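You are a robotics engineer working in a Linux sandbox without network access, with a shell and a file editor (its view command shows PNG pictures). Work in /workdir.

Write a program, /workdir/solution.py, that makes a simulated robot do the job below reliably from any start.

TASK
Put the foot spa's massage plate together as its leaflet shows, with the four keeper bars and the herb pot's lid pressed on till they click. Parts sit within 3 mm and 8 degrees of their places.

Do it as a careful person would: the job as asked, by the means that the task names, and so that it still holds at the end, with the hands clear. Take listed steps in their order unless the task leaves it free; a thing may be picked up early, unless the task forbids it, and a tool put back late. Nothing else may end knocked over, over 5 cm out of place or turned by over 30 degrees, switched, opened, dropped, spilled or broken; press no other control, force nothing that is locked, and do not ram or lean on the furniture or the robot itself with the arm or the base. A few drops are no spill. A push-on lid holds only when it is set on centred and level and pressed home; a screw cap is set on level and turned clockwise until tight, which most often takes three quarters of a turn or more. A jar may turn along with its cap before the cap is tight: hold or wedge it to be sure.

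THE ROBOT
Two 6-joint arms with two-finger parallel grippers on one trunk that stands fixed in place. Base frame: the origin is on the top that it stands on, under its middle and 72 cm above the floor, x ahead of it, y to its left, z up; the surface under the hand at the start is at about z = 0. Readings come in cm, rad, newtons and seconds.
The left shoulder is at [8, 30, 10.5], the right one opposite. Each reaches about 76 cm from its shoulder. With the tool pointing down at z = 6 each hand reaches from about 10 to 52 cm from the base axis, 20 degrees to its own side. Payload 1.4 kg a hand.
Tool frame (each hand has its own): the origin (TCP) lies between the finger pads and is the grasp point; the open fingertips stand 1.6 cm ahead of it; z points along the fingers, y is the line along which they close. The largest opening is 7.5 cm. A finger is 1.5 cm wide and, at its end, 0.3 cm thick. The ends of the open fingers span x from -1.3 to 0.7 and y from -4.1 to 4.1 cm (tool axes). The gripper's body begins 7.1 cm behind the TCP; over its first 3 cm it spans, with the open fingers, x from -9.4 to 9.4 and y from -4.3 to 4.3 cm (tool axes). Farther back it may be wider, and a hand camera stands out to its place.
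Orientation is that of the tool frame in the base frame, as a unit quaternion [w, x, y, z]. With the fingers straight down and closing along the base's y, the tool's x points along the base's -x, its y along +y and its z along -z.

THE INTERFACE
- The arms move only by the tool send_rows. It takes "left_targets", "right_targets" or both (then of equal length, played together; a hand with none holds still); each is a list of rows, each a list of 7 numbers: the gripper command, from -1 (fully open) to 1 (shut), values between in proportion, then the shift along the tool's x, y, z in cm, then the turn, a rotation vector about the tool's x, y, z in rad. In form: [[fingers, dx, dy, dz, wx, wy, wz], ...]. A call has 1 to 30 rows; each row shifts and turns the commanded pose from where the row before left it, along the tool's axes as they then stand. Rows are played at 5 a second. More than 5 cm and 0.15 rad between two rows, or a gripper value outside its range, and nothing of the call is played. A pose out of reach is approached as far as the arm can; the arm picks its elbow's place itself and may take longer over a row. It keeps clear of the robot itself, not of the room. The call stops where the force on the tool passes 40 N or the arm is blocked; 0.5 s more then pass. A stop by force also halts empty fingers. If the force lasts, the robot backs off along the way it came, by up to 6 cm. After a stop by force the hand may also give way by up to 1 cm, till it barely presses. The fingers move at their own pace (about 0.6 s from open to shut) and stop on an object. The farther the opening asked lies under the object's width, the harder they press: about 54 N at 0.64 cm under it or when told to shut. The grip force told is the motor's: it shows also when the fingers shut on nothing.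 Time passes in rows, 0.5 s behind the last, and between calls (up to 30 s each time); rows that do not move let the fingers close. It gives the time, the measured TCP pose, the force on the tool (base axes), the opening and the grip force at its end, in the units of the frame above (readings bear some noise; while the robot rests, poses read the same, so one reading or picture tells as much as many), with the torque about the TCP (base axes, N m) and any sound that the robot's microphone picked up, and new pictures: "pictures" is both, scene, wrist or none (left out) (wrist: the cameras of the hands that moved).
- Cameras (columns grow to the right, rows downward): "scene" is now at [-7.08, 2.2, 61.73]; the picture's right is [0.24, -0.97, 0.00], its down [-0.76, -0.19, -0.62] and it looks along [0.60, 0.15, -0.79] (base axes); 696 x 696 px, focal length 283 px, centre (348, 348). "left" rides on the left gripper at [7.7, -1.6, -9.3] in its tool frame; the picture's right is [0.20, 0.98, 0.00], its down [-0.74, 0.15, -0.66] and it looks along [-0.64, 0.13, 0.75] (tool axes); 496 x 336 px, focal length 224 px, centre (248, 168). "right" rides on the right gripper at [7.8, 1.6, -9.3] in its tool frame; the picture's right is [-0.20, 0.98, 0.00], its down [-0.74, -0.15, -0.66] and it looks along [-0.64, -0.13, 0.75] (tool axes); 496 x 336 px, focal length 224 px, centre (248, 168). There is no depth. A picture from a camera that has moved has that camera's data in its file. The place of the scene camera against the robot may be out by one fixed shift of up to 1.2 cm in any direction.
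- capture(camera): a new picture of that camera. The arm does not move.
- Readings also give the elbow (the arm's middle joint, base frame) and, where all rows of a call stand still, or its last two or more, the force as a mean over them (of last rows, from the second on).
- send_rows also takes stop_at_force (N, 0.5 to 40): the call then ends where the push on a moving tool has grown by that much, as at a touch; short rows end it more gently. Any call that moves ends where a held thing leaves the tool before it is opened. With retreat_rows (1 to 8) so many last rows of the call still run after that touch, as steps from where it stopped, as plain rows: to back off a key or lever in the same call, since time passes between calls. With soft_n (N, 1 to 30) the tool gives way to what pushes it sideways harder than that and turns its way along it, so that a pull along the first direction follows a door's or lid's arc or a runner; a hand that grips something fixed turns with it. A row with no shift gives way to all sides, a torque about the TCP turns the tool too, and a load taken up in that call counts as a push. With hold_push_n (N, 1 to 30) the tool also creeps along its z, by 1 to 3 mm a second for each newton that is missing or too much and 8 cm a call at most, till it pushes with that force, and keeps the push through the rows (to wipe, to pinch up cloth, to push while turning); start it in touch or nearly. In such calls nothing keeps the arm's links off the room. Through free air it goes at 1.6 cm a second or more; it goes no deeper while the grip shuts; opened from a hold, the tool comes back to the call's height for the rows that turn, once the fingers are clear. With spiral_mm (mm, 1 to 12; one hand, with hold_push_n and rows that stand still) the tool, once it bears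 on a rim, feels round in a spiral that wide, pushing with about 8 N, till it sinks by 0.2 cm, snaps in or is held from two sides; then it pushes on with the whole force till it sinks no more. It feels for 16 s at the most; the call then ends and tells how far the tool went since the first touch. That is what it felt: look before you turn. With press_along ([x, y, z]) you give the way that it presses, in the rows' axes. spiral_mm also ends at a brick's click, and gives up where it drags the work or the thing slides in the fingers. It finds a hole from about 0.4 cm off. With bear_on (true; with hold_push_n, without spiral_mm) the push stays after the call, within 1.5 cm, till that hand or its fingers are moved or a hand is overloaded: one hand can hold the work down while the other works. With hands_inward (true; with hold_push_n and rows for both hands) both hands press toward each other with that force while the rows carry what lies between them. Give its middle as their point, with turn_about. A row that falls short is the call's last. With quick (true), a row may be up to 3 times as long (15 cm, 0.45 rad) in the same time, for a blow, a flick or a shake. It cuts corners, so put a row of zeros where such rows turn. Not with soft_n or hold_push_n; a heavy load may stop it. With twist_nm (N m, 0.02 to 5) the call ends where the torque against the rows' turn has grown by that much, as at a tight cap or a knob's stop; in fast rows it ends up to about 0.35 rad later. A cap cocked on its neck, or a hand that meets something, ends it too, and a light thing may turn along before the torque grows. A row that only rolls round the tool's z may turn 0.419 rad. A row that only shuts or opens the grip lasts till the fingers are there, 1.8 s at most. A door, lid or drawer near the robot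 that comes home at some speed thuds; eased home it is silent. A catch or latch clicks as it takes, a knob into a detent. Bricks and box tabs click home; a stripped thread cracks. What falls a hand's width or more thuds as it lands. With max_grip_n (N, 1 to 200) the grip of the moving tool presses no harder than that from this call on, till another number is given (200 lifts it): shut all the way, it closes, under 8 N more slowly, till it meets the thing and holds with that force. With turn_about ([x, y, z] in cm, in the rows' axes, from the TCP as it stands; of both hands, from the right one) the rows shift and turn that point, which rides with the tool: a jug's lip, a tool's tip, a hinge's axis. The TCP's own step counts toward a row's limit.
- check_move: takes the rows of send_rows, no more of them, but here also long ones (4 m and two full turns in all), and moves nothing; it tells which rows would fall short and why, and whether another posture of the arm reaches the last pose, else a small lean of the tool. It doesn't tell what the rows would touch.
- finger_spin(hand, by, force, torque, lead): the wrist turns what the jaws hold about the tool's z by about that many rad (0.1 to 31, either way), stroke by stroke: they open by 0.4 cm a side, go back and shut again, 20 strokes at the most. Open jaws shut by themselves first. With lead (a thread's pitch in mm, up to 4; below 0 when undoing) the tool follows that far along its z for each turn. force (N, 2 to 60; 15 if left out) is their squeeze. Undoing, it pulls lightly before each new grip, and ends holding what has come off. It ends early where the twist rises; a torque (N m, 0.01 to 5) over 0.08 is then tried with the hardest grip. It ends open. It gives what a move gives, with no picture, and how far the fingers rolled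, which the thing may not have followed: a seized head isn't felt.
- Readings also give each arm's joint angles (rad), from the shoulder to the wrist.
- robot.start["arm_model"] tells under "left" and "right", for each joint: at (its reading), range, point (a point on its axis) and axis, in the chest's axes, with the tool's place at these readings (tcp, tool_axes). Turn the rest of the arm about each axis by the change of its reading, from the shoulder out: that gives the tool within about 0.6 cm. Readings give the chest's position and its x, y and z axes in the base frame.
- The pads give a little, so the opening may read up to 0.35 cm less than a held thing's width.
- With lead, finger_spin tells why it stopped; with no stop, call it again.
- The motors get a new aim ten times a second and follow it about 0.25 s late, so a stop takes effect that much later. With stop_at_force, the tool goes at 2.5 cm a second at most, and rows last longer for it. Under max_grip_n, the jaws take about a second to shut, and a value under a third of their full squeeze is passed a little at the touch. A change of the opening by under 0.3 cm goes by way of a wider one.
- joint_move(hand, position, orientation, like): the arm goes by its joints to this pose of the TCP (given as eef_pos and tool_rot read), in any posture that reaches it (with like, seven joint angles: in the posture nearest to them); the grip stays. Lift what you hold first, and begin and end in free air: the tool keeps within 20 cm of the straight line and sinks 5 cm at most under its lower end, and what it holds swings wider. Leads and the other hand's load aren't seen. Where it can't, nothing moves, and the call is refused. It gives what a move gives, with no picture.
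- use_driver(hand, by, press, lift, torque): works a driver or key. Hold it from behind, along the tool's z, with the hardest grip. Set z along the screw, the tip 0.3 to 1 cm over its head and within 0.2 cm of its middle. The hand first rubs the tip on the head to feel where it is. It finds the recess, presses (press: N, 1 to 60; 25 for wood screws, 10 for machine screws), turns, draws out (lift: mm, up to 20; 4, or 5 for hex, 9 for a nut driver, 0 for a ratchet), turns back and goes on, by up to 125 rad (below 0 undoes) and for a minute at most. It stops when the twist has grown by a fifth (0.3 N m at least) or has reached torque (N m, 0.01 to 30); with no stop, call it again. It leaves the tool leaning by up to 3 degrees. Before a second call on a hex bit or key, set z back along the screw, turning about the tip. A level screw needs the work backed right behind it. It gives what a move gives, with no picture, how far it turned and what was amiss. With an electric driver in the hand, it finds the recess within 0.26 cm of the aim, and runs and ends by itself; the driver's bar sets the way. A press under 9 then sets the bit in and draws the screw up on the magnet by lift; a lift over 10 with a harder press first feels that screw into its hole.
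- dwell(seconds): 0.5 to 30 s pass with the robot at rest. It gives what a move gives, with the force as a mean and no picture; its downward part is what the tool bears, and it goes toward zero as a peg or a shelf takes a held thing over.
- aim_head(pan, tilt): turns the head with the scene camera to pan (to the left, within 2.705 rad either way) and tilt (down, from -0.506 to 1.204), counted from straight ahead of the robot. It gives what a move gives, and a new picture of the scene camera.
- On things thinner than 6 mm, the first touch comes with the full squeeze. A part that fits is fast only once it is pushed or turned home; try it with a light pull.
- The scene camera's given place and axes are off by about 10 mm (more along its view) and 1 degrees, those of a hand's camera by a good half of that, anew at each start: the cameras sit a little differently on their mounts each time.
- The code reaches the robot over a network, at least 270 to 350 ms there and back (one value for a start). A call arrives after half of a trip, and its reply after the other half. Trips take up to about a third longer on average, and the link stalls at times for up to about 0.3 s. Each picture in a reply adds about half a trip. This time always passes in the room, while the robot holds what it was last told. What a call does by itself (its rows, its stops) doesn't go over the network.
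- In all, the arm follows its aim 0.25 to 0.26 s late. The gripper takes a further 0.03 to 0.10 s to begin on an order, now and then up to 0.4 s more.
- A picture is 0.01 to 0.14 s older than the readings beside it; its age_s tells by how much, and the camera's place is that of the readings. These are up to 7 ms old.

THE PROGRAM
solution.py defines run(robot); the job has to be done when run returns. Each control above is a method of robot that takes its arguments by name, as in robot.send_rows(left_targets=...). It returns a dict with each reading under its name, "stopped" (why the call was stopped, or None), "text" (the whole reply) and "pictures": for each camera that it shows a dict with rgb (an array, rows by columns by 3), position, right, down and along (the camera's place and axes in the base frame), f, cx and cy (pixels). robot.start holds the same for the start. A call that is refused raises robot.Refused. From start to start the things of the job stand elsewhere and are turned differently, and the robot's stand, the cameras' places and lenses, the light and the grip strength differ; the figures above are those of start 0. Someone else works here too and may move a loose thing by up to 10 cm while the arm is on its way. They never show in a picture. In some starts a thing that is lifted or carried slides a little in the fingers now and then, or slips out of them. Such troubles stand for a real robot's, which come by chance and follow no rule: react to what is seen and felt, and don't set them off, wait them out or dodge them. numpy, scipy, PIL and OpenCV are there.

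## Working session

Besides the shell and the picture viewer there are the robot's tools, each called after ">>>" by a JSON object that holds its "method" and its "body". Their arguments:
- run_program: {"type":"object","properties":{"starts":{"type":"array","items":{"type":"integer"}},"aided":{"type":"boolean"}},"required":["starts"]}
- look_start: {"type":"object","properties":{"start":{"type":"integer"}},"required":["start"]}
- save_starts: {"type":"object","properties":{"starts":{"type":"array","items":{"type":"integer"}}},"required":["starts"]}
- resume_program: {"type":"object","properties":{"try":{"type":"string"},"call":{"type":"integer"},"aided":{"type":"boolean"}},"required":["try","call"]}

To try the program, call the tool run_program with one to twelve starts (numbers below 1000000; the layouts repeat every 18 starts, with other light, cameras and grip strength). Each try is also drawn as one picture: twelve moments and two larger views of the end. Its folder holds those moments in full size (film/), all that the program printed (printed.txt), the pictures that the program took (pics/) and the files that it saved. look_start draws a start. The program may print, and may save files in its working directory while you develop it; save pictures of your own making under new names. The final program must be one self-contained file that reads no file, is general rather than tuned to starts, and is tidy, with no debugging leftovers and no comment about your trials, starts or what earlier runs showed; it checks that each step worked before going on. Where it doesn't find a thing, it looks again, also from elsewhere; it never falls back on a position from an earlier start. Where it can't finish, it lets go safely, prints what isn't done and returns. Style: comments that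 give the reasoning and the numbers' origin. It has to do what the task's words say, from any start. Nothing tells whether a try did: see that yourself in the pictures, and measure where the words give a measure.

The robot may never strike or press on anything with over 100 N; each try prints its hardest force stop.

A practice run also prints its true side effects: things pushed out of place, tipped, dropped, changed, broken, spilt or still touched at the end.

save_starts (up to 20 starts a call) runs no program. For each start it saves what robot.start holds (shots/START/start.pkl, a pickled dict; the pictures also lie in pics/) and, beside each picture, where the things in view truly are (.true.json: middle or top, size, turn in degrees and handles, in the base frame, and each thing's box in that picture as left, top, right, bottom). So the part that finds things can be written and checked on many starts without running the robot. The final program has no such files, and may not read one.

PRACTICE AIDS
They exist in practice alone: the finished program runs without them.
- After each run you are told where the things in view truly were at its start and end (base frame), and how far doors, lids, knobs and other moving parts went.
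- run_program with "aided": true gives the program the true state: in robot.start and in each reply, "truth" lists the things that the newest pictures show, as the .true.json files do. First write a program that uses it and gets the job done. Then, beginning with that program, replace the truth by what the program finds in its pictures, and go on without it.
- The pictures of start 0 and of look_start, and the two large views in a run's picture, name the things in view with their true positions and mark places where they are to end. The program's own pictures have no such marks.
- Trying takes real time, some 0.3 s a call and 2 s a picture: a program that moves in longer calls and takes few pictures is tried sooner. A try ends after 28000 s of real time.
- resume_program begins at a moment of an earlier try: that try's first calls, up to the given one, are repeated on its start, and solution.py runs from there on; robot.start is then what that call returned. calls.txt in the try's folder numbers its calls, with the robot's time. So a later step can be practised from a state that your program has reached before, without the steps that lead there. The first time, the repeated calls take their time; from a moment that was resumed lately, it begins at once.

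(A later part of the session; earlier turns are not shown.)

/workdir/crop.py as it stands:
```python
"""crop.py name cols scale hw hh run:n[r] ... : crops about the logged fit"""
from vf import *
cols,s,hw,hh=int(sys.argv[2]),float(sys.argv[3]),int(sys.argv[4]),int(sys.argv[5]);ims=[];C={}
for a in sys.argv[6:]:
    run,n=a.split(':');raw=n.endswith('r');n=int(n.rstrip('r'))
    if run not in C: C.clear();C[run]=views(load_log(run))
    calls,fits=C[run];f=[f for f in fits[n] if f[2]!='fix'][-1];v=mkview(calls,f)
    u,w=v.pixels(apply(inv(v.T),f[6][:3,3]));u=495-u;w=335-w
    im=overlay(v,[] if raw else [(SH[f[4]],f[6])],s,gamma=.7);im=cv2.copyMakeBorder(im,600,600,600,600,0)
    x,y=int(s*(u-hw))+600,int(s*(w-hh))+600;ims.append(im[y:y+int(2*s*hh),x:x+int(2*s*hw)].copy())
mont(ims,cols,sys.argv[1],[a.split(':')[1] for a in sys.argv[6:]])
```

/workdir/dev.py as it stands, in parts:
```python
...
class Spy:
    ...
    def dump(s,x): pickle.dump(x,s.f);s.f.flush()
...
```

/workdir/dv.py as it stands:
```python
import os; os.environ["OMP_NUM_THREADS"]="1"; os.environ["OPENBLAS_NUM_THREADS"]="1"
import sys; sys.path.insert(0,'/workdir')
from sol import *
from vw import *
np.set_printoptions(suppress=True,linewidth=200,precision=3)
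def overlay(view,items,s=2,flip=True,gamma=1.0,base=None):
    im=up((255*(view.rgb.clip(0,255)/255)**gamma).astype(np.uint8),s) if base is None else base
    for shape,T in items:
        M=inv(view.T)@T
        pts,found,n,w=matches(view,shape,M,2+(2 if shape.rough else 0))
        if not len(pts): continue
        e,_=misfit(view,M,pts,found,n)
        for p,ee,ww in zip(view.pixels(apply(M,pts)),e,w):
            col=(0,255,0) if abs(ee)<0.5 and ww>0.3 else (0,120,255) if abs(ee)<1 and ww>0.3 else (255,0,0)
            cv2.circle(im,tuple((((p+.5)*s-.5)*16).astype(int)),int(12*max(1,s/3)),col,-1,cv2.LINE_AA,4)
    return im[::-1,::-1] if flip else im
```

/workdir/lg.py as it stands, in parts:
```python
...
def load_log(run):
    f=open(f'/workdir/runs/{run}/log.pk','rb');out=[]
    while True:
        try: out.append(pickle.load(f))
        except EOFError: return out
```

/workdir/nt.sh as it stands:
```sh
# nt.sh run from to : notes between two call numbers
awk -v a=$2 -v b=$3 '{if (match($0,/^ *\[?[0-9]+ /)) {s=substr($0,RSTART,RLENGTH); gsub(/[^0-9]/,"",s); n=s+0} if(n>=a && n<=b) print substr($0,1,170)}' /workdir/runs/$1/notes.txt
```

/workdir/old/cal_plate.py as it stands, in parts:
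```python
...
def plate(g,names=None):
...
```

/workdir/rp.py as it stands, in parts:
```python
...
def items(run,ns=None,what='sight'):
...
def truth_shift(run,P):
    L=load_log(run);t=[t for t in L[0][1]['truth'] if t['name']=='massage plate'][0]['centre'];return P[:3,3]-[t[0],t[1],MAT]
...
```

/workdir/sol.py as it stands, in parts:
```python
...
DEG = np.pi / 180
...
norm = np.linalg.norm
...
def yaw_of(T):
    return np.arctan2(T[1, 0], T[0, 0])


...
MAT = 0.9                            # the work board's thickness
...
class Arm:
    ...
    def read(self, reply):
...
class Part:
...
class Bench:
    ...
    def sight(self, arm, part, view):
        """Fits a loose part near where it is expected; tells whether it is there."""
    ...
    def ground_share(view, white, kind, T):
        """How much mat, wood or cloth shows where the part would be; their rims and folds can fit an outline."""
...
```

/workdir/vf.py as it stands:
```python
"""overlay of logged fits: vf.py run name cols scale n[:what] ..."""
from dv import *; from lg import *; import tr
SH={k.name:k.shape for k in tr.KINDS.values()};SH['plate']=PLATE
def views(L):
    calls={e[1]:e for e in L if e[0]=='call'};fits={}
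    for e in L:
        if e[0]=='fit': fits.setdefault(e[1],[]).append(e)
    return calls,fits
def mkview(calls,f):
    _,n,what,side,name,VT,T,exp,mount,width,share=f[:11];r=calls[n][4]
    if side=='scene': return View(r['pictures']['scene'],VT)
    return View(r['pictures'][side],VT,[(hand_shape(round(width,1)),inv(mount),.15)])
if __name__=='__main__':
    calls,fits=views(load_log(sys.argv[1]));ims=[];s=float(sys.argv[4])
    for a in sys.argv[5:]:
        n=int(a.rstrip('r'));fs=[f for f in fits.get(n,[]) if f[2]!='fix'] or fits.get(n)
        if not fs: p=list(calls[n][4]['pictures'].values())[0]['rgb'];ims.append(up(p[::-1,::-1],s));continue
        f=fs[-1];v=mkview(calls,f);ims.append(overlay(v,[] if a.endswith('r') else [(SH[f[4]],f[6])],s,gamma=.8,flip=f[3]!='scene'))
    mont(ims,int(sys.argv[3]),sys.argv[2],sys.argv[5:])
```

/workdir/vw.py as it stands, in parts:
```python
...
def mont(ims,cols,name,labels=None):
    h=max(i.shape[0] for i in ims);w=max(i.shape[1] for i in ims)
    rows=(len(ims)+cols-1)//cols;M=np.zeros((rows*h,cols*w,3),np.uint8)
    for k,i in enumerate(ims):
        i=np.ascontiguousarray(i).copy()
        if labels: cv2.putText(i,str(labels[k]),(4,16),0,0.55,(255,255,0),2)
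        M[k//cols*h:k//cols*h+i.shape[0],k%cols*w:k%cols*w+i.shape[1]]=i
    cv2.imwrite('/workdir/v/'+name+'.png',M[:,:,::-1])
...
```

View /workdir/v/a.png

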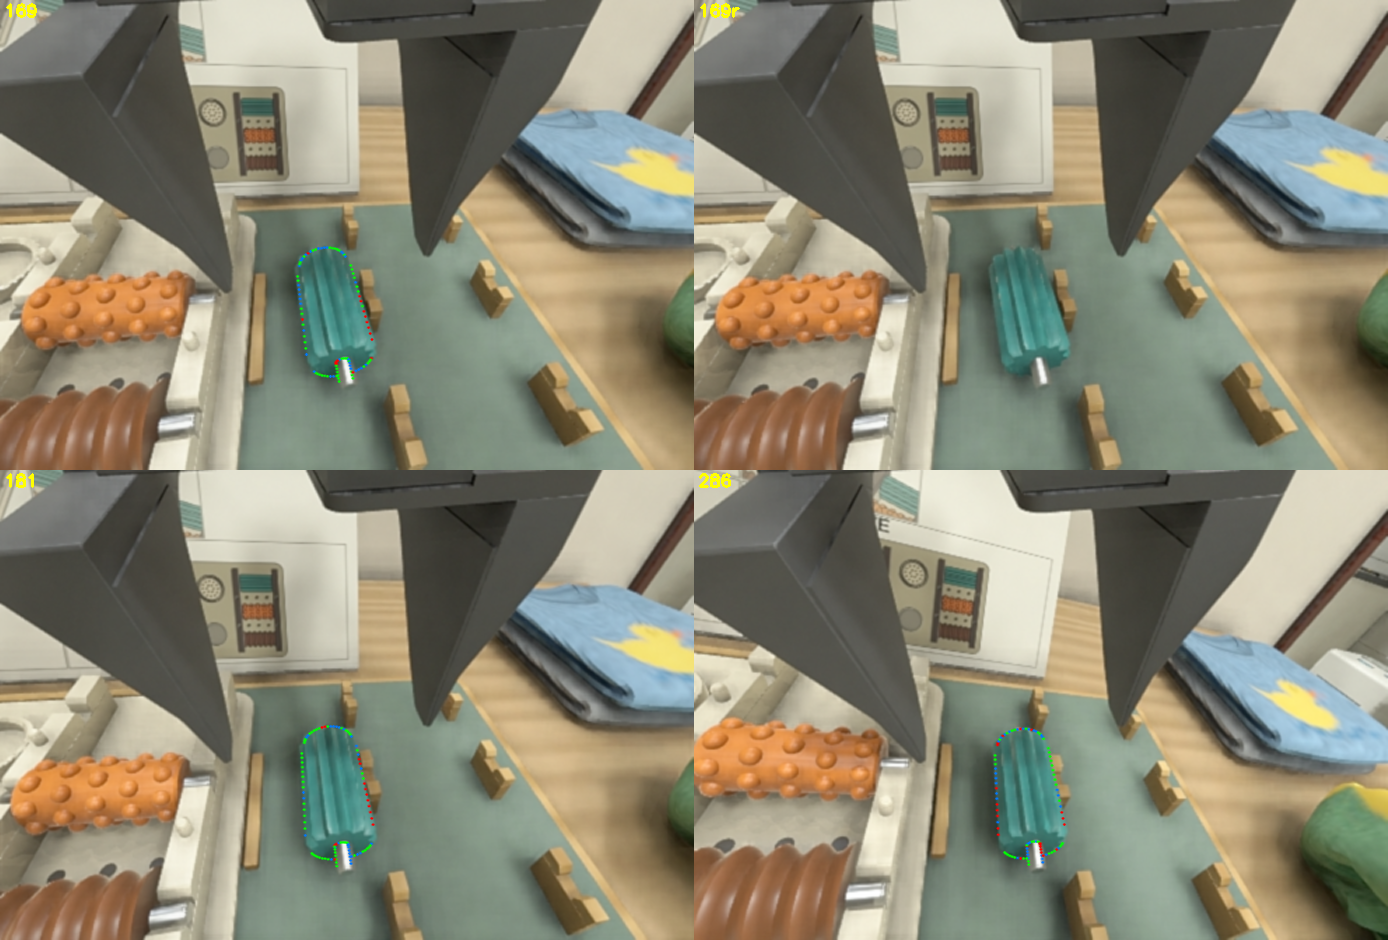

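```bash
cd /workdir; bash nt.sh 014_start12 185 345 | cut -c1-190 | grep -v "settled in" | grep -v "fix . 0.[789].*)$" | head -70
```

```text
   186 hand 1.00/51 (-0.0 0.1 -0.3 | 0.1 -0.2 -0.1)
  187 lower [40.6 -8.5 4.5] tilt 6 pitch 7 side 4 roll 29 (-0.4 0.3 12.4 | -0.0 0.0 0.0)
    [188 t466.6] heard: snap
   lowered in 1 (-0.0 0.2 -0.1 | -0.0 -0.1 0.0) [-0.9, 0.2, 5.0] True
   195 sight keeper bar 0.73/46 NO
195 t487 >> trouble: the keeper bar is not where it was seen
195 t487 RECOVER
  199 spot pot[19.4 4.4 2.3] lid[29.4 -24.2 1.7] bar[27.1 15.8 1.5] bar[12.4 12.0 0.5] pumice[45.1 26.3 2.6] | missing
   202 sight keeper bar 0.96/107 (-0.8 -2.0 0.1 | -0.1 0.1 0.3)[27.0 15.6 1.5]
203 t513 TAKE keeper bar left [27.0 15.6 1.5] tilt 7 pitch 4 side 6 roll 51 gap 1.2 at 2.4
   sunk in 0 (0.8 0.1 -0.7 | 0.1 -0.3 -0.1)
   width 1.12
   209 hand 0.85/80 (-0.4 -0.0 -0.1 | -0.8 0.2 -0.4)
   212 hand 0.83/79 (-0.1 0.4 0.1 | -1.5 -0.6 -0.0)
  214 lower [40.7 7.5 4.5] tilt 7 pitch 6 side -1 roll -27 (0.0 -0.4 13.6 | 0.1 -0.2 -0.1)
    [216 t544.9] heard: snap
   lowered in 2 (0.3 0.2 -1.2 | -0.3 -0.6 -0.2) [-0.3, 0.8, 6.8] True
    [218 t548.4] heard: pop
219 t551 PRESS
   221 sight keeper bar 0.87/116 (2.1 -0.1 -3.1 | -4.9 -1.3 -0.4)[40.9 7.5 4.1]
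  223 lower [40.5 7.5 6.6] tilt 7 pitch 5 side -3 roll -30 (-0.8 -0.4 11.0 | -0.2 0.5 -0.1)
    [224 t565.5] heard: snap
   lowered in 1 (-1.8 1.0 -0.7 | -0.2 0.5 -0.0) [3.5, -2.2, 5.2] True
   228 sight keeper bar 0.68/46 NO
228 t574 >> trouble: the keeper bar is not where it was seen
228 t574 RECOVER
  232 spot pot[19.4 4.4 2.3] lid[29.4 -24.2 1.7] bar[43.9 24.3 1.5] | missing pumice disc
   235 fix l 0.00/0 NO
   235 sight keeper bar 0.65/21 NO
235 t602 >> trouble: the keeper bar is not where it was seen
235 t602 RECOVER
  239 spot pot[19.4 4.4 2.3] lid[29.4 -24.2 1.7] pumice[45.1 26.3 2.6] | missing keeper bar
239 t621 SEARCH
   242 fix l 0.00/0 NO
  242 spot | missing keeper bar
   246 fix r 0.00/0 NO
  246 spot | missing keeper bar
   250 fix l 0.00/0 NO
  250 spot bar[74.7 29.8 0.6] | missing
250 t655 >> trouble: no hand can get a grip on the keeper bar
250 t655 RECOVER
  254 spot pot[19.4 4.4 2.3] lid[29.4 -24.2 1.7] pumice[45.1 26.3 2.6] | missing keeper bar
254 t667 SEARCH
   257 fix l 0.00/0 NO
  257 spot | missing keeper bar
   261 fix r 0.00/0 NO
  261 spot | missing keeper bar
   265 fix l 0.00/0 NO
  265 spot | missing keeper bar
   269 fix r 0.00/0 NO
  269 spot bar[75.2 -36.0 0.6] | missing
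269 t715 >> trouble: no hand can get a grip on the keeper bar
269 t715 RECOVER
  273 spot pot[19.4 4.4 2.3] lid[29.4 -24.2 1.7] pumice[45.1 26.3 2.6] | missing keeper bar
273 t725 SEARCH
   276 fix l 0.00/0 NO
  276 spot | missing keeper bar
   280 fix r 0.00/0 NO
  280 spot | missing keeper bar
   284 fix l 0.00/0 NO
  284 spot | missing keeper bar
   288 fix r 0.00/0 NO
  288 spot | missing keeper bar
  293 spot | missing keeper bar
    [294 t787.2] right hand would fall short: row 14, 15, 16, 17, 18, 19, 20, 21, 22 (row 14: the arm would meet the other arm; short by 1.4 cm and 0.07 rad; no clear pos
   299 fix r 0.00/0 NO
  299 spot | missing keeper bar
   303 fix l 0.00/0 NO
  303 spot | missing keeper bar
   307 fix r 0.00/0 NO
```

```bash
cd /workdir; bash nt.sh 014_start10 255 380 | cut -c1-150 | head -70
```

```text
   255 fix l 0.88/365 (0.7 0.7 0.0 | -0.1 0.1 0.0)
   255 hand 0.93/100 (0.0 -0.0 -0.0 | 0.1 -0.1 -0.1)
   settled in 4 (0.9 -0.9 3.9 | -0.3 -0.2 0.0)
  259 lower [50.1 0.1 2.9] tilt 22 pitch 23 side -0 roll -4 (0.9 -0.9 15.9 | -0.3 -0.2 0.0)
   lowered in 1 (-0.1 0.6 -2.0 | -0.1 -0.4 0.1) [3.3, -1.5, 8.1] True
   264 fix l 0.79/452 (-0.2 -0.2 -0.2 | -0.0 -0.0 0.1)
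   264 check 0.89/112 (-0.4 -0.5 0.0 | -0.1 0.1 0.0) True
   267 fix l 0.72/117 (0.7 0.9 0.1 | -0.1 -0.1 0.2)
   267 sight pumice disc 0.24/101 NO
267 t663 >> trouble: the pumice disc is not where it was seen
267 t663 RECOVER
  271 spot lid[15.5 -24.3 0.8] pumice[12.7 16.5 1.7] | missing
   274 fix l 0.00/0 NO
   274 sight pumice disc 0.94/102 (-4.7 0.5 0.1 | -0.1 0.1 0.0)[12.2 16.5 1.7]
275 t685 TAKE pumice disc left [12.2 16.5 1.7] tilt 7 pitch -5 side 5 roll -30 gap 1.2 
   settled in 1 (1.0 -0.5 -1.2 | 0.7 0.2 0.0)
   sunk in 0 (0.9 -0.9 -0.4 | -0.3 0.0 -0.2)
   width 3.86
   281 fix l 0.82/336 (-1.0 -0.6 0.6 | -0.0 -0.3 -0.2)
   281 hand 0.86/85 (-1.0 -0.1 0.7 | -0.3 -0.0 -0.0)
   settled in 1 (0.9 -0.2 -1.3 | 0.8 0.1 -0.0)
   283 fix l 0.79/301 (0.0 -0.3 0.3 | -0.0 -0.2 0.1)
   283 hand 0.96/86 (-1.5 0.5 3.7 | -0.3 0.9 -0.0)
   285 fix l 0.80/345 (0.6 1.3 -0.8 | 0.1 -0.2 0.2)
   285 hand 0.92/86 (-0.1 0.1 0.1 | -0.0 -0.1 -0.0)
   settled in 1 (-0.1 -0.6 -0.4 | 0.2 0.4 -0.1)
   287 fix l 0.79/303 (0.0 -0.3 1.1 | 0.0 -0.1 -0.0)
   287 hand 0.97/86 (-0.0 0.0 0.1 | 0.0 0.1 -0.0)
   settled in 4 (0.3 -0.5 4.3 | -0.2 -0.3 -0.1)
  291 lower [42.1 0.1 3.2] tilt 6 pitch 3 side 8 roll -101 (0.3 -0.5 21.3 | -0.2 -0.3 -0.1)
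   lowered in 1 (-1.1 0.4 -4.3 | 0.3 -0.1 -0.1) [2.6, -0.4, 4.4] True
   296 fix l 0.82/429 (-0.7 -0.8 -0.7 | -0.0 0.2 -0.1)
   296 check 0.78/74 (-0.0 -1.7 -2.2 | 2.8 -1.2 0.0) True
   299 fix l 0.00/0 NO
   299 sight herb pot lid 0.88/138 (-3.8 1.3 0.1 | -0.2 -0.1 0.0)[15.2 -24.2 0.8]
300 t742 TAKE herb pot lid left [15.2 -24.2 0.8] tilt 28 pitch 6 side 30 roll -99 gap 1.2 
   settled in 2 (-0.5 -1.0 2.2 | 0.1 -0.0 -0.3)
   sunk in 0 (0.0 1.0 -2.1 | 0.3 0.1 -0.1)
   width 3.86
   307 fix l 0.84/310 (0.8 0.9 -0.5 | -0.1 0.2 -0.1)
   307 hand 0.80/122 (3.2 -0.1 -1.6 | -0.4 0.2 -0.2)
   settled in 3 (0.4 0.7 2.1 | 0.0 -0.4 -0.2)
   311 fix l 0.86/296 (-0.2 -0.8 0.2 | -0.0 0.1 0.0)
   311 hand 0.81/122 (0.1 -0.0 -0.3 | -0.0 -0.1 -0.0)
  311 lower [50.1 0.1 4.6] tilt 28 pitch 12 side 28 roll -112 (0.3 -0.2 13.1 | 0.0 -0.4 -0.0)
   lowered in 5 (-1.0 -2.8 -3.1 | -2.1 0.1 -0.2) [-0.8, 5.5, 14.1] FAILED
316 t780 >> the herb pot lid did not go in; lifting it for another try
   319 fix l 0.86/307 (0.4 0.5 0.4 | -0.1 0.1 0.0)
   319 hand 0.83/123 (-0.0 0.0 0.0 | -0.2 -0.1 -0.1)
   settled in 3 (-0.6 0.3 -1.5 | -0.2 0.1 0.1)
   323 fix l 0.83/311 (-0.1 -0.2 -1.0 | -0.1 0.1 -0.0)
   323 hand 0.82/122 (-0.0 -0.0 0.0 | 0.3 -0.0 0.2)
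   settled in 1 (0.5 -0.1 3.0 | -0.0 -0.2 0.1)
  324 lower [50.1 0.1 4.6] tilt 28 pitch 12 side 28 roll -113 (0.5 -0.1 13.5 | -0.0 -0.2 0.1)
   lowered in 5 (-1.0 -2.4 -3.3 | -1.9 -0.0 -0.3) [0.1, 5.4, 12.4] FAILED
329 t805 >> the herb pot lid did not go in; lifting it for another try
   332 fix l 0.82/311 (0.3 0.8 -0.4 | -0.0 0.1 0.0)
   332 hand 0.83/120 (-0.0 -0.0 -0.0 | 0.1 -0.3 0.1)
   settled in 3 (0.0 -0.4 -0.3 | -0.2 -0.1 0.1)
   336 fix l 0.84/299 (0.4 0.2 -0.3 | -0.1 0.0 0.0)
   336 hand 0.85/119 (0.0 0.0 -0.0 | -0.0 -0.0 -0.0)
  336 lower [50.1 0.1 4.6] tilt 28 pitch 12 side 28 roll -113 (0.5 -0.1 10.0 | -0.3 -0.1 0.0)
   lowered in 5 (-0.3 -2.3 -2.5 | -2.3 0.1 -0.1) [-1.8, 4.8, 9.8] FAILED
341 t828 >> the herb pot lid did not go in; lifting it for another try
342 t831 SET_DOWN
   345 fix l 0.92/151 (-0.0 -0.9 -0.2 | -0.3 0.0 0.1)
   settled in 2 (-0.4 -0.4 0.4 | 0.1 0.2 -0.2)
   355 fix l 0.90/109 (0.3 0.6 -0.7 | 0.0 0.1 0.0)
   355 sight herb pot lid 0.81/138 (4.0 2.0 -0.6 | -0.1 0.1 0.0)[27.5 8.3 1.6]
356 t873 TAKE herb pot lid left [27.5 8.3 1.6] tilt 21 pitch -2 side 23 roll -83 gap 1.2 
```

```bash
cd /workdir; python3 vf.py 014_start12 a 3 1.0 195 228 235 199 232r 250;  python3 crop.py b 4 3 55 45 014_start10:311 014_start10:311r 014_start10:336 014_start10:299; bash nt.sh 014_start12 307 345 | cut -c1-150 | grep -v "settled in" | head -30; bash nt.sh 014_start10 356 400 | cut -c1-150
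```

```text
   307 fix r 0.00/0 NO
  307 spot | missing keeper bar
   311 fix l 0.86/173 (-0.9 -0.1 -0.4 | -0.0 0.1 0.1)
  311 spot | missing keeper bar
311 t838 >> trouble: no keeper bar was found
311 t838 RECOVER
  315 spot pot[19.4 4.4 2.3] lid[29.4 -24.2 1.7] bar[12.4 12.0 0.5] pumice[45.3 26.3 2.6] | missing
   319 fix r 0.00/0 NO
   319 sight keeper bar 0.92/128 (-10.9 39.9 1.0 | 0.2 0.2 0.6)[11.3 16.0 0.6]
   322 fix r 0.00/0 NO
   322 sight keeper bar 0.87/128 (-2.2 -0.5 0.2 | -0.0 -0.3 0.2)[11.0 15.9 0.7]
323 t870 TAKE keeper bar right [11.0 15.9 0.7] tilt 14 pitch 15 side -4 roll -25 gap 1.2 at -2.5
   sunk in 0 (-0.1 0.1 0.9 | -0.2 -0.1 0.1)
   width 1.15
   329 fix r 0.93/525 (-0.1 -0.4 -0.2 | 0.0 0.0 0.1)
   329 hand 1.00/48 (1.7 0.7 4.1 | 0.2 10.6 -1.7)
   331 fix r 0.92/519 (0.4 -0.6 -1.5 | 0.1 0.1 0.2)
   331 hand 0.98/47 (-0.1 0.2 -0.1 | 0.1 -0.2 -0.1)
   334 fix r 0.88/504 (0.0 0.1 0.5 | 0.0 0.0 -0.1)
   334 hand 0.98/48 (-0.0 0.0 -0.1 | -0.1 -0.0 0.1)
  335 lower [40.6 0.5 4.5] tilt 24 pitch 19 side 18 roll 43 (0.3 -0.2 12.1 | 0.3 -0.0 -0.5)
    [337 t902.4] heard: snap
   lowered in 2 (0.5 -0.3 -1.2 | -0.3 -0.3 -0.0) [-0.4, 0.4, 10.5] True
   343 fix r 0.90/252 (0.3 -1.2 -0.6 | 0.0 -0.2 0.3)
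   343 sight herb pot 0.94/130 (2.3 -1.2 -0.6 | 0.5 0.2 0.0)[19.7 4.3 2.2]
344 t916 TAKE herb pot right [19.7 4.3 2.2] tilt 14 pitch 16 side -1 roll -10 gap 1.2 
   sunk in 0 (0.4 0.2 0.6 | -0.1 0.0 -0.2)
   width 3.63
356 t873 TAKE herb pot lid left [27.5 8.3 1.6] tilt 21 pitch -2 side 23 roll -83 gap 1.2 
   settled in 2 (0.4 -0.1 0.9 | 0.1 -0.1 0.2)
   sunk in 0 (-0.3 1.2 -0.8 | -0.3 -0.2 -0.1)
   width 3.84
   364 fix l 0.86/441 (0.4 2.2 -0.4 | -0.3 0.1 0.1)
   364 hand 0.91/119 (0.3 -0.2 0.4 | -0.2 0.6 -0.1)
   settled in 2 (0.5 0.1 -0.6 | 0.0 0.1 -0.1)
   367 fix l 0.84/427 (-0.1 -0.3 0.5 | -0.1 -0.1 -0.0)
   367 hand 0.87/119 (0.0 0.0 -0.0 | -0.1 -0.2 -0.0)
  367 lower [50.1 0.1 4.6] tilt 21 pitch 7 side -19 roll 105 (0.4 -0.2 10.4 | -0.2 0.1 -0.0)
    [372 t911.2] heard: snap
   lowered in 5 (1.9 3.2 -3.8 | 0.8 -2.3 0.2) [-3.9, -4.1, 13.7] True
377 t927 >> done: all parts are in place, and the bars and the lid clicked
cpu 98.58485730100001 t 927.0
```

View /workdir/v/a.png

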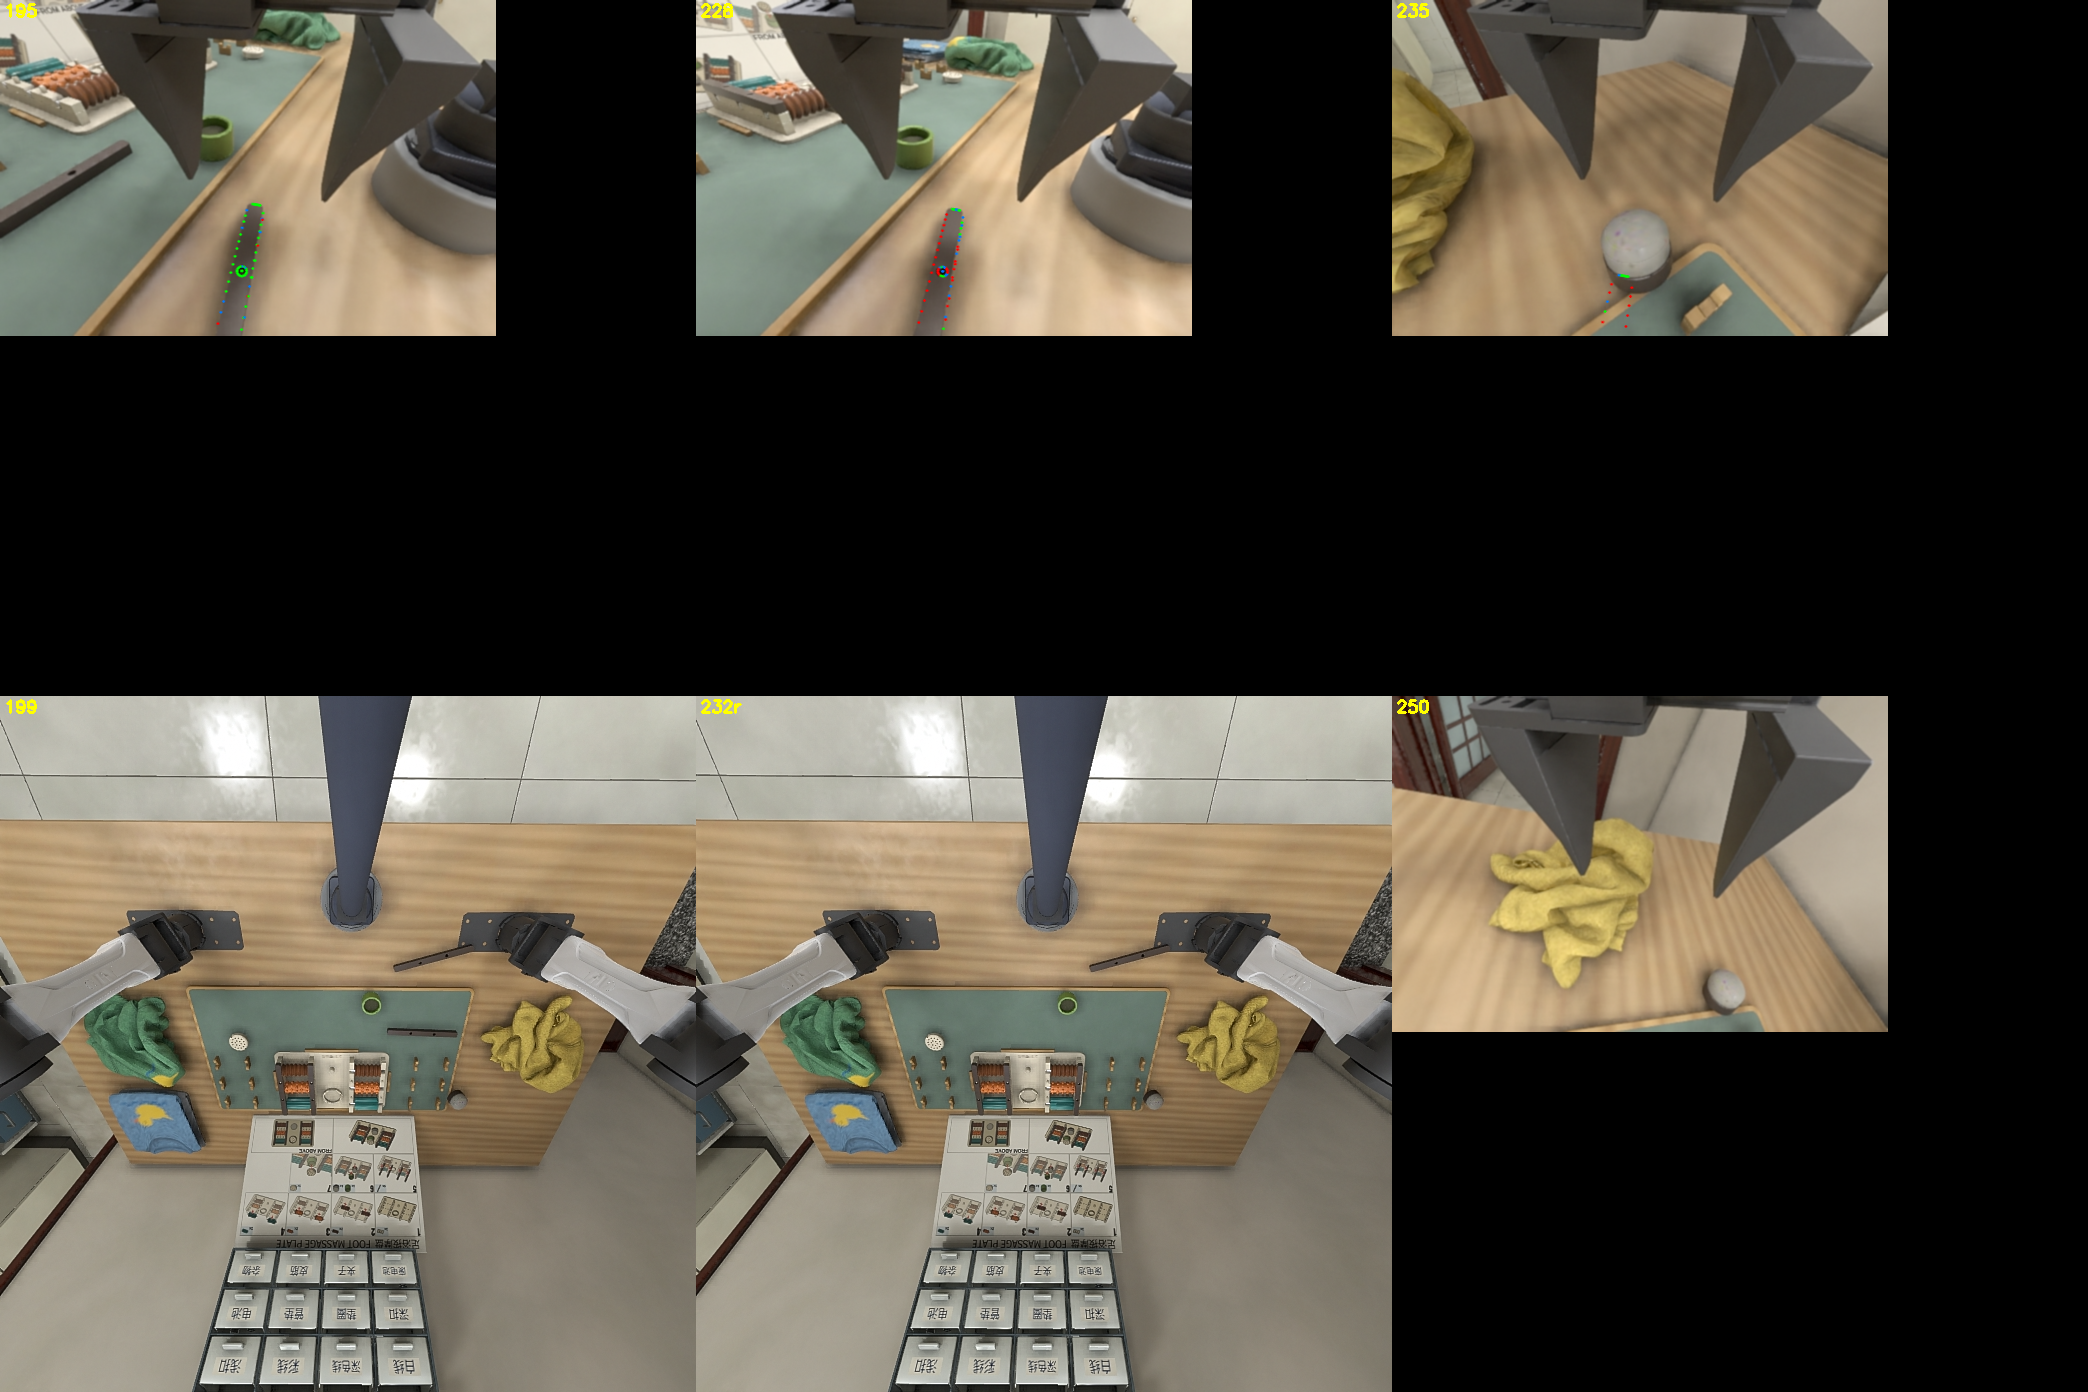

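View /workdir/v/b.png

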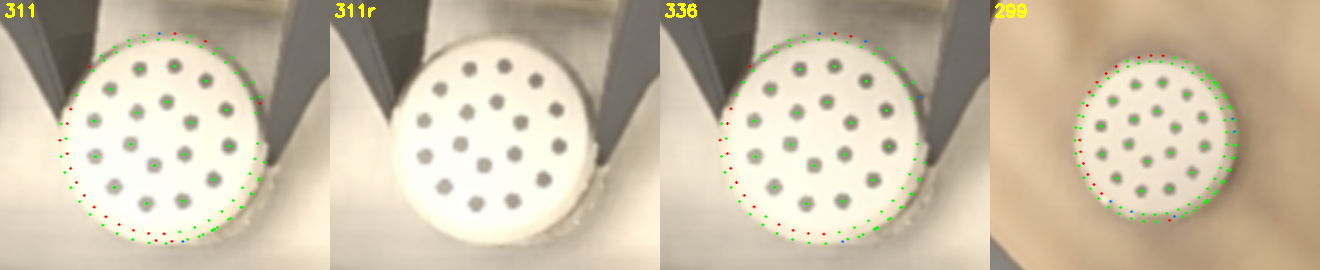

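```bash
cd /workdir; cat src/i_survey.py; cat rp.py
```

```text
from h_plan import *
# --------------------------------------------------------------------------------------
# Survey: finding the board and the loose parts by colour, in pictures redrawn from above.
# --------------------------------------------------------------------------------------

CELL = 0.25                          # about one pixel of the scene camera
TABLE = np.stack(np.meshgrid(np.arange(0, 78, CELL), np.arange(-62, 62, CELL), [0], indexing="ij"), axis=-1)[:, :, 0]

# Measured colours as log(red / green), log(blue / green) and log(brightness), each relative to
# the plate's white, which takes out a camera's cast: (means, spreads).
PALETTE = {
    "brown": ((0.37, -0.31, -1.3), (0.08, 0.1, 0.4)),
    "orange": ((0.54, -0.68, -0.85), (0.09, 0.18, 0.4)),
    "teal": ((-0.65, 0.05, -1), (0.16, 0.06, 0.4)),
    "green": ((-0.26, -0.55, -1.1), (0.08, 0.14, 0.45)),
    "dark": ((0.09, -0.02, -1.25), (0.07, 0.07, 0.35)),
    "grey": ((0, 0.04, -0.45), (0.05, 0.05, 0.3)),
    "white": ((0, 0, 0.08), (0.04, 0.05, 0.17)),
    "mat": ((-0.19, 0.01, -0.55), (0.04, 0.04, 0.3)),
    "wood": ((0.17, -0.24, -0.4), (0.06, 0.11, 0.3)),
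    "green cloth": ((-0.55, -0.2, -0.9), (0.12, 0.07, 0.4)),
    "yellow cloth": ((0.05, -0.8, -0.7), (0.06, 0.2, 0.4)),
    "blue cloth": ((-0.3, 0.3, -0.5), (0.1, 0.1, 0.4))}
# How much each colour speaks for a kind, the most distinct kinds first.  The herbs are dark, and
# a bar has a grey sheen.
LOOKS = {BROWN: {"brown": 1}, ORANGE: {"orange": 1, "brown": 0.3}, TEAL: {"teal": 1}, POT: {"green": 1.2, "dark": 0.3},
         LID: {"white": 1.1}, BAR: {"dark": 1, "grey": 0.9}, PUMICE: {"grey": 1, "dark": 0.6, "white": 0.6}}


def from_above(view, height):
    return sample(view.rgb, view.pixels(apply(inv(view.T), TABLE + EZ * height))).clip(0)


def stencil_axes(reach, yaw):
    """For each cell of a square stencil, its place in a frame that is turned by yaw."""
    u, v = np.mgrid[-reach:reach + CELL / 2:CELL, -reach:reach + CELL / 2:CELL]
    return u * np.cos(yaw) + v * np.sin(yaw), v * np.cos(yaw) - u * np.sin(yaw)


def filtered(image, stencil):
    return cv2.filter2D(np.float32(image), -1, np.float32(stencil), borderType=cv2.BORDER_CONSTANT)


def find_plate(view):
    """The plate's pose, or None.  The view's camera is corrected so that it sees the plate there."""
    top = np.log(from_above(view, MAT) + 10)
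    green = top[..., 1] - top[..., 0]
    green = np.clip(green - np.median(green), 0, 0.25)       # the mat is greener than the wood
    guesses = []
    for yaw in np.arange(-30, 31, 2.5) * DEG:
        x, y = stencil_axes(42, yaw)
        outside, plate = off_board(x, y), (np.abs(x) < 8.5) & (np.abs(y) < 13)
        mat, rest = (outside < -0.7) & ~plate, (-0.7 < outside) & (outside < 2) | plate
        score = filtered(green, mat / mat.sum() - rest / rest.sum())
        guesses.append((score.max(), yawed(TABLE.reshape(-1, 3)[score.argmax()] + EZ * MAT, yaw)))
    guess = max(guesses, key=lambda guess: guess[0])[1]
    fit = refine(view, BOARD, guess, guess, spread(2, 2), (10, 8, 6, 4, 3, 2, 2))
    if fit.share < 0.6:
        return None
    # The board lies level on the table, so its seeming tilt and height are the camera's errors.
    eye = view.T[:3, 3]
    x, y, _ = eye + turn_between(fit.T[:3, 2], EZ) @ (fit.T[:3, 3] - eye)
    plate = yawed((x, y, MAT), yaw_of(fit.T))
    view.T = plate @ inv(fit.T) @ view.T
    return plate


def white_of(view, plate):
    """The colour of the plate's lit floor in this picture."""
    points = np.array(list(itertools.product(range(-7, 8), range(-10, 11), [SLAB])), float)
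    M = inv(view.T) @ plate
    colours = sample(view.rgb, view.pixels(apply(M, points[view.shows(PLATE, M, points)])))
    return np.median(colours[colours.sum(axis=1) >= np.median(colours.sum(axis=1))], axis=0)


def tints(top, white):
    """For each colour of the palette, how likely each cell is to show it."""
    log = np.log(top / np.float32(white) + 0.03)
    features = np.dstack([log[..., 0] - log[..., 1], log[..., 2] - log[..., 1], log.mean(axis=2)])
    likely = {name: (1 + (((features - np.float32(mean)) / np.float32(sigma)) ** 2).sum(axis=2) / 6) ** -4.5
              / np.float32(np.prod(sigma)) for name, (mean, sigma) in PALETTE.items()}
    total = sum(likely.values())
    return {name: value / total for name, value in likely.items()}


def blobs(tint, plain, kind, count):
    """The best (score, place, yaw) of patches that have the kind's size and tint, and plain ground all round."""
    a, b, r, h = kind.size
    a, b, r = (h, r, 0) if kind.lies else (a, b, r)
    yaws = np.arange(0, 180, 180 if r else 3 if kind is BAR else 15) * DEG
    scores = []
    for yaw in yaws:
        x, y = stencil_axes(np.ceil(a + r + 3), yaw)
        outside = beyond(np.abs(x) - a, np.abs(y) - b) - r
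        inner, ring = outside < 0, (1 < outside) & (outside < 2.2)
        # The poorest side counts: the floor beyond the table's edge has plain ground on one side, too.
        sides = [ring & (way > 0) for way in (y, -y, x, -x)[:4 if r else 2]]
        around = np.min([filtered(plain, side / side.sum()) for side in sides], axis=0)
        scores.append(filtered(tint, inner / inner.sum()) + around - 1)
    scores, found = np.array(scores), []
    for _ in range(count):
        k, i, j = np.unravel_index(scores.argmax(), scores.shape)
        found.append((scores[k, i, j], TABLE[i, j], yaws[k]))
        x, y, _ = np.moveaxis(apply(inv(yawed(TABLE[i, j], yaws[k])), TABLE), -1, 0)
        scores[:, (np.abs(x) < 1.5 * (a + r)) & (np.abs(y) < b + r + 0.8)] = -1
    return found
"""replay of logged sights: items(run,ns) -> (n, view, arm-like, bench, expected pose, kind)"""
from vf import *
import sol
class A: pass
def items(run,ns=None,what='sight'):
    L=load_log(run);calls,fits=views(L);sc=next(e for e in L if e[0]=='call' and e[2]=='aim_head');v=View(sc[4]['pictures']['scene']);P=find_plate(v);WH={}
    for n in sorted(fits):
        for f in fits[n]:
            if f[2]=='fix' and f[10]>.8 and f[3] not in WH:
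                w=mkview(calls,f);w.T=P@inv(f[6])@w.T;WH[f[3]]=white_of(w,P)
            if f[2]==what and (ns is None or n in ns):
                v=mkview(calls,f);fx=[g for g in fits[n] if g[2]=='fix'];v.fixed=bool(fx) and fx[0][10]>.65 and norm(fx[0][5]-f[5])>1e-9
                a=A();a.tool=f[5]@inv(f[8]);a.residual=np.zeros(6);a.white=WH.get(f[3]);a.mount=f[8]
                yield n,v,a,Bench(P),f,next(k for k in STEPS if k.name==f[4])
def truth_shift(run,P):
    L=load_log(run);t=[t for t in L[0][1]['truth'] if t['name']=='massage plate'][0]['centre'];return P[:3,3]-[t[0],t[1],MAT]
def calibrated(run,upto=9999):
    """a Job whose arms have learnt from the logged fixes"""
    L=load_log(run);calls,fits=views(L);st=L[0][1];J=Job(type('R',(),{'start':st}))
    sc=next(e for e in L if e[0]=='call' and e[2]=='aim_head');P=find_plate(View(sc[4]['pictures']['scene']));J.bench=Bench(P)
    for n in sorted(fits):
        for f in fits[n]:
            if f[2]=='fix' and f[10]>.75 and n<=upto:
                arm=J.arms[f[3]=='right'];arm.read(calls[n][4]);true=P@inv(f[6])@f[5]@inv(f[8])
                if len(arm.body.sightings)<3 or norm(twist_between(arm.body.true_pose(arm.q),true)[:3])<1: arm.body.learn(arm.q,true,inv(spread(.05,.2)))
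    return J,calls,fits
```

```bash
cd /workdir; ls runs | tr '\n' ' '; cat > st1.py <<'E'
from rp import *
import glob,os
out=[]
for run in sorted(os.listdir('runs')):
    if run[:3] not in('012','013','014'): continue
    try:
        L=load_log(run);calls,fits=views(L)
    except Exception as e: print(run,e);continue
    notes={int(l.split()[0]):l for l in open(f'runs/{run}/notes.txt') if ' sight ' in l}
    for n,v,a,b,f,kind in items(run):
        if a.white is None: continue
        T=f[6];tr_=[t for t in calls[n][4].get('truth',[]) if kind.name.split()[0] in t['name']]
        sh=truth_shift(run,b.plate)
        d=min([norm((np.array(t['centre'])+sh-T[:3,3])) for t in tr_ if 'centre' in t],default=99)
        gs=Bench.ground_share(v,a.white,kind,T);ok='NO' not in notes.get(n,'').split()[-1:]
        out.append((run,n,kind.name,f[10],gs,d,ok))
import pickle;pickle.dump(out,open('st1.pk','wb'))
for o in out:
    if not o[6] or o[5]>1.2 or o[3]<0.72+.4*o[4]: print(o[0],o[1],o[2],'%.2f gs %.2f d %.1f'%o[3:6],o[6])
print(len(out))
E
time python3 st1.py 2>&1 | tail -70
```

```text
002_start1 003_start0 004_start0 005_start3 006_start3 007_start12 007_start3 007_start7 008_start111 008_start129 008_start147 008_start165 008_start21 008_start3 008_start39 008_start57 008_start75 008_start93 009_start12 009_start21 009_start3 009_start39 010_start1 010_start12 010_start5 010_start9 011_start0 011_start1 011_start10 011_start13 011_start14 011_start16 011_start2 011_start3 011_start4 011_start6 011_start7 011_start8 012_start0 012_start1 012_start13 012_start14 012_start15 012_start16 012_start4 012_start5 013_start0 013_start1 013_start14 013_start15 013_start16 013_start2 013_start3 013_start6 014_start0 014_start10 014_start11 014_start12 014_start14 014_start7 014_start8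 014_start9 Traceback (most recent call last):
  File "/workdir/st1.py", line 13, in <module>
    sh=truth_shift(run,b.plate)
  File "/workdir/rp.py", line 16, in truth_shift
    L=load_log(run);t=[t for t in L[0][1]['truth'] if t['name']=='massage plate'][0]['centre'];return P[:3,3]-[t[0],t[1],MAT]
                      ~~~~~~~~~~~~~~~~~~~~~~~~~~~~~~~~~~~~~~~~~~~~~~~~~~~~~~~~~~~^^^
IndexError: list index out of range
real	0m12.637s
user	0m9.246s
sys	0m2.656s
```

```bash
cd /workdir; python3 - <<'E'
s=open('st1.py').read()
s=s.replace("    sh=truth_shift(run,b.plate)\n","").replace("        d=min(","        tp=[t for e in L if e[0]=='call' for t in e[4].get('truth',[]) if t['name']=='massage plate'][0]['centre'];sh=b.plate[:3,3]-[tp[0],tp[1],MAT]\n        d=min(").replace("        sh=truth_shift(run,b.plate)\n","")
open('st1.py','w').write(s)
E
sed -n 10,16p st1.py | cut -c1-80; time python3 st1.py 2>&1 | tail -70
```

```text
    for n,v,a,b,f,kind in items(run):
        if a.white is None: continue
        T=f[6];tr_=[t for t in calls[n][4].get('truth',[]) if kind.name.split()[
            tp=[t for e in L if e[0]=='call' for t in e[4].get('truth',[]) if t[
        d=min([norm((np.array(t['centre'])+sh-T[:3,3])) for t in tr_ if 'centre'
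        gs=Bench.ground_share(v,a.white,kind,T);ok='NO' not in notes.get(n,'').s
        out.append((run,n,kind.name,f[10],gs,d,ok))
  File "/workdir/st1.py", line 13
    tp=[t for e in L if e[0]=='call' for t in e[4].get('truth',[]) if t['name']=='massage plate'][0]['centre'];sh=b.plate[:3,3]-[tp[0],tp[1],MAT]
IndentationError: unexpected indent
real	0m0.064s
user	0m0.053s
sys	0m0.015s
```

```bash
cd /workdir; sed -i '13s/^            /        /' st1.py; time python3 st1.py 2>&1 | tail -70
```

```text
012_start0 333 keeper bar 0.90 gs 0.02 d 1.4 True
012_start0 379 pumice disc 0.10 gs 0.77 d 93.0 False
012_start13 315 keeper bar 0.72 gs 0.02 d 0.5 True
012_start13 433 herb pot lid 0.69 gs 0.06 d 0.2 True
012_start14 283 keeper bar 0.41 gs 0.46 d 0.6 False
012_start14 431 keeper bar 0.97 gs 0.01 d 1.3 True
012_start15 426 keeper bar 0.41 gs 0.93 d 1.7 False
012_start16 257 keeper bar 0.66 gs 0.99 d 18.4 True
012_start16 260 keeper bar 0.61 gs 0.99 d 20.3 True
012_start16 263 keeper bar 0.67 gs 0.98 d 20.9 True
012_start16 275 keeper bar 0.72 gs 0.87 d 18.9 True
012_start16 286 keeper bar 0.75 gs 0.70 d 17.4 True
012_start16 298 keeper bar 0.65 gs 0.99 d 16.3 True
012_start16 310 keeper bar 0.64 gs 0.55 d 14.3 True
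012_start16 322 keeper bar 0.75 gs 0.56 d 16.0 True
012_start16 326 keeper bar 0.75 gs 0.94 d 15.8 True
012_start16 329 keeper bar 0.69 gs 0.74 d 17.3 True
012_start16 332 keeper bar 0.69 gs 0.78 d 19.3 True
012_start16 344 keeper bar 0.71 gs 0.73 d 18.9 True
012_start16 348 keeper bar 0.80 gs 0.79 d 17.0 True
012_start16 360 keeper bar 0.69 gs 0.74 d 18.8 True
012_start16 363 keeper bar 0.75 gs 0.85 d 19.9 True
012_start16 366 keeper bar 0.77 gs 0.78 d 17.3 True
013_start0 101 orange roller 0.89 gs 0.00 d 1.3 True
013_start0 318 pumice disc 0.40 gs 0.08 d 2.0 False
013_start0 379 pumice disc 0.30 gs 0.22 d 86.4 False
013_start0 508 pumice disc 0.33 gs 0.13 d 2.7 False
013_start14 221 keeper bar 0.98 gs 0.01 d 2.1 True
013_start14 233 keeper bar 0.98 gs 0.03 d 1.6 True
013_start14 245 keeper bar 0.97 gs 0.02 d 1.9 True
013_start14 254 keeper bar 0.98 gs 0.02 d 1.7 True
013_start14 308 keeper bar 0.98 gs 0.02 d 2.0 True
013_start16 91 orange roller 0.85 gs 0.00 d 1.7 True
013_start3 285 pumice disc 0.71 gs 0.03 d 0.1 True
014_start10 267 pumice disc 0.24 gs 0.95 d 6.7 False
014_start12 195 keeper bar 0.73 gs 0.01 d 0.3 False
014_start12 228 keeper bar 0.68 gs 0.01 d 0.3 False
014_start12 235 keeper bar 0.65 gs 0.99 d 13.3 False
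014_start7 13 brown roller 0.77 gs 0.16 d 0.4 True
014_start7 179 keeper bar 0.54 gs 0.93 d 2.0 False
014_start8 574 pumice disc 0.68 gs 0.02 d 0.2 True
441
real	0m36.194s
user	0m32.547s
sys	0m1.664s
```

```bash
cd /workdir; cat > t1.py <<'E'
from rp import *
run=sys.argv[1];ns=[int(a) for a in sys.argv[2:]];ims=[]
L=load_log(run);calls,fits=views(L)
for n,v,a,b,f,kind in items(run,ns):
    tp=[t for e in L if e[0]=='call' for t in e[4].get('truth',[]) if t['name']=='massage plate'][0]['centre'];sh=b.plate[:3,3]-[tp[0],tp[1],MAT]
    print(n,[(t['name'],(np.array(t['centre'])+sh).round(1).tolist()) for t in calls[n][4].get('truth',[]) if kind.name.split()[0] in t['name']],'exp',f[7][:3,3].round(1),yaw_of(f[7])/DEG,'fixed',v.fixed)
    old=b.fit_near
    def fn(view,kind,shape,near):
        r=old(view,kind,shape,near);print('   ',shape is kind.shape,r[0].T[:3,3].round(1),'%.2f/%d'%(r[0].share,r[0].count),r[1],'yaw %.0f'%(yaw_of(r[0].T)/DEG));fn.last.append((shape,r[0]));return r
    fn.last=[];b.fit_near=fn
    p=Part(kind,f[7]);ok=b.sight(a,p,v);print('  ->',ok,p.T[:3,3].round(1))
    s,ft=max(fn.last,key=lambda x:x[1].merit);ims.append(overlay(v,[(s,ft.T)],1.5,gamma=.8))
mont(ims,2,'a',[str(n) for n in ns])
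E
python3 t1.py 014_start12 195 228;cp v/a.png v/b.png; python3 t1.py 014_start7 179
```

```text
195 [('keeper bar', [40.6, -8.5, 4.5]), ('keeper bar', [26.8, 15.5, 1.5]), ('keeper bar', [40.6, -15.5, 4.5]), ('keeper bar', [10.9, 15.6, 0.6])] exp [11.3 15.8  0.5] 105.0 fixed True
    True [11.1 15.7  0.6] 0.98/66 True yaw 106
  -> True [11.1 15.7  0.6]
228 [('keeper bar', [40.6, -8.5, 4.5]), ('keeper bar', [40.6, 7.5, 4.5]), ('keeper bar', [40.6, -15.5, 4.5]), ('keeper bar', [10.9, 15.6, 0.6])] exp [12.4 12.   0.5] 105.0 fixed True
    True [12.5 10.9  0.6] 0.59/111 True yaw 106
    False [11.1 15.8  0.6] 0.67/46 True yaw 106
    False [12.9 16.   0.5] 0.40/50 True yaw 90
    False [14.5 11.1  1.9] 0.39/74 True yaw 119
    False [14.5  8.   0.7] 0.22/88 True yaw 105
    False [11.1 15.8  0.6] 0.65/46 True yaw 106
  -> False [12.4 12.   0.5]
179 [('keeper bar', [12.8, -10.6, 0.6]), ('keeper bar', [28.7, 1.5, 1.5]), ('keeper bar', [22.4, -38.4, 1.5]), ('keeper bar', [14.1, -1.9, 0.6])] exp [ 14.9 -13.4   1.2] 170.58181196411599 fixed True
    True [ 14.8 -12.    0.5] 0.38/59 True yaw 168
    False [ 14.8 -11.9   0.6] 0.47/40 True yaw 167
    False [ 14.5 -11.9   1.1] 0.53/39 True yaw 166
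    False [ 14.5 -12.6   0.6] 0.45/39 True yaw -170
    False [ 18.7 -12.5   1.3] 0.22/59 True yaw 168
    False [ 12.8 -11.7   0.6] 0.46/26 True yaw 179
  -> False [ 14.9 -13.4   1.2]
```

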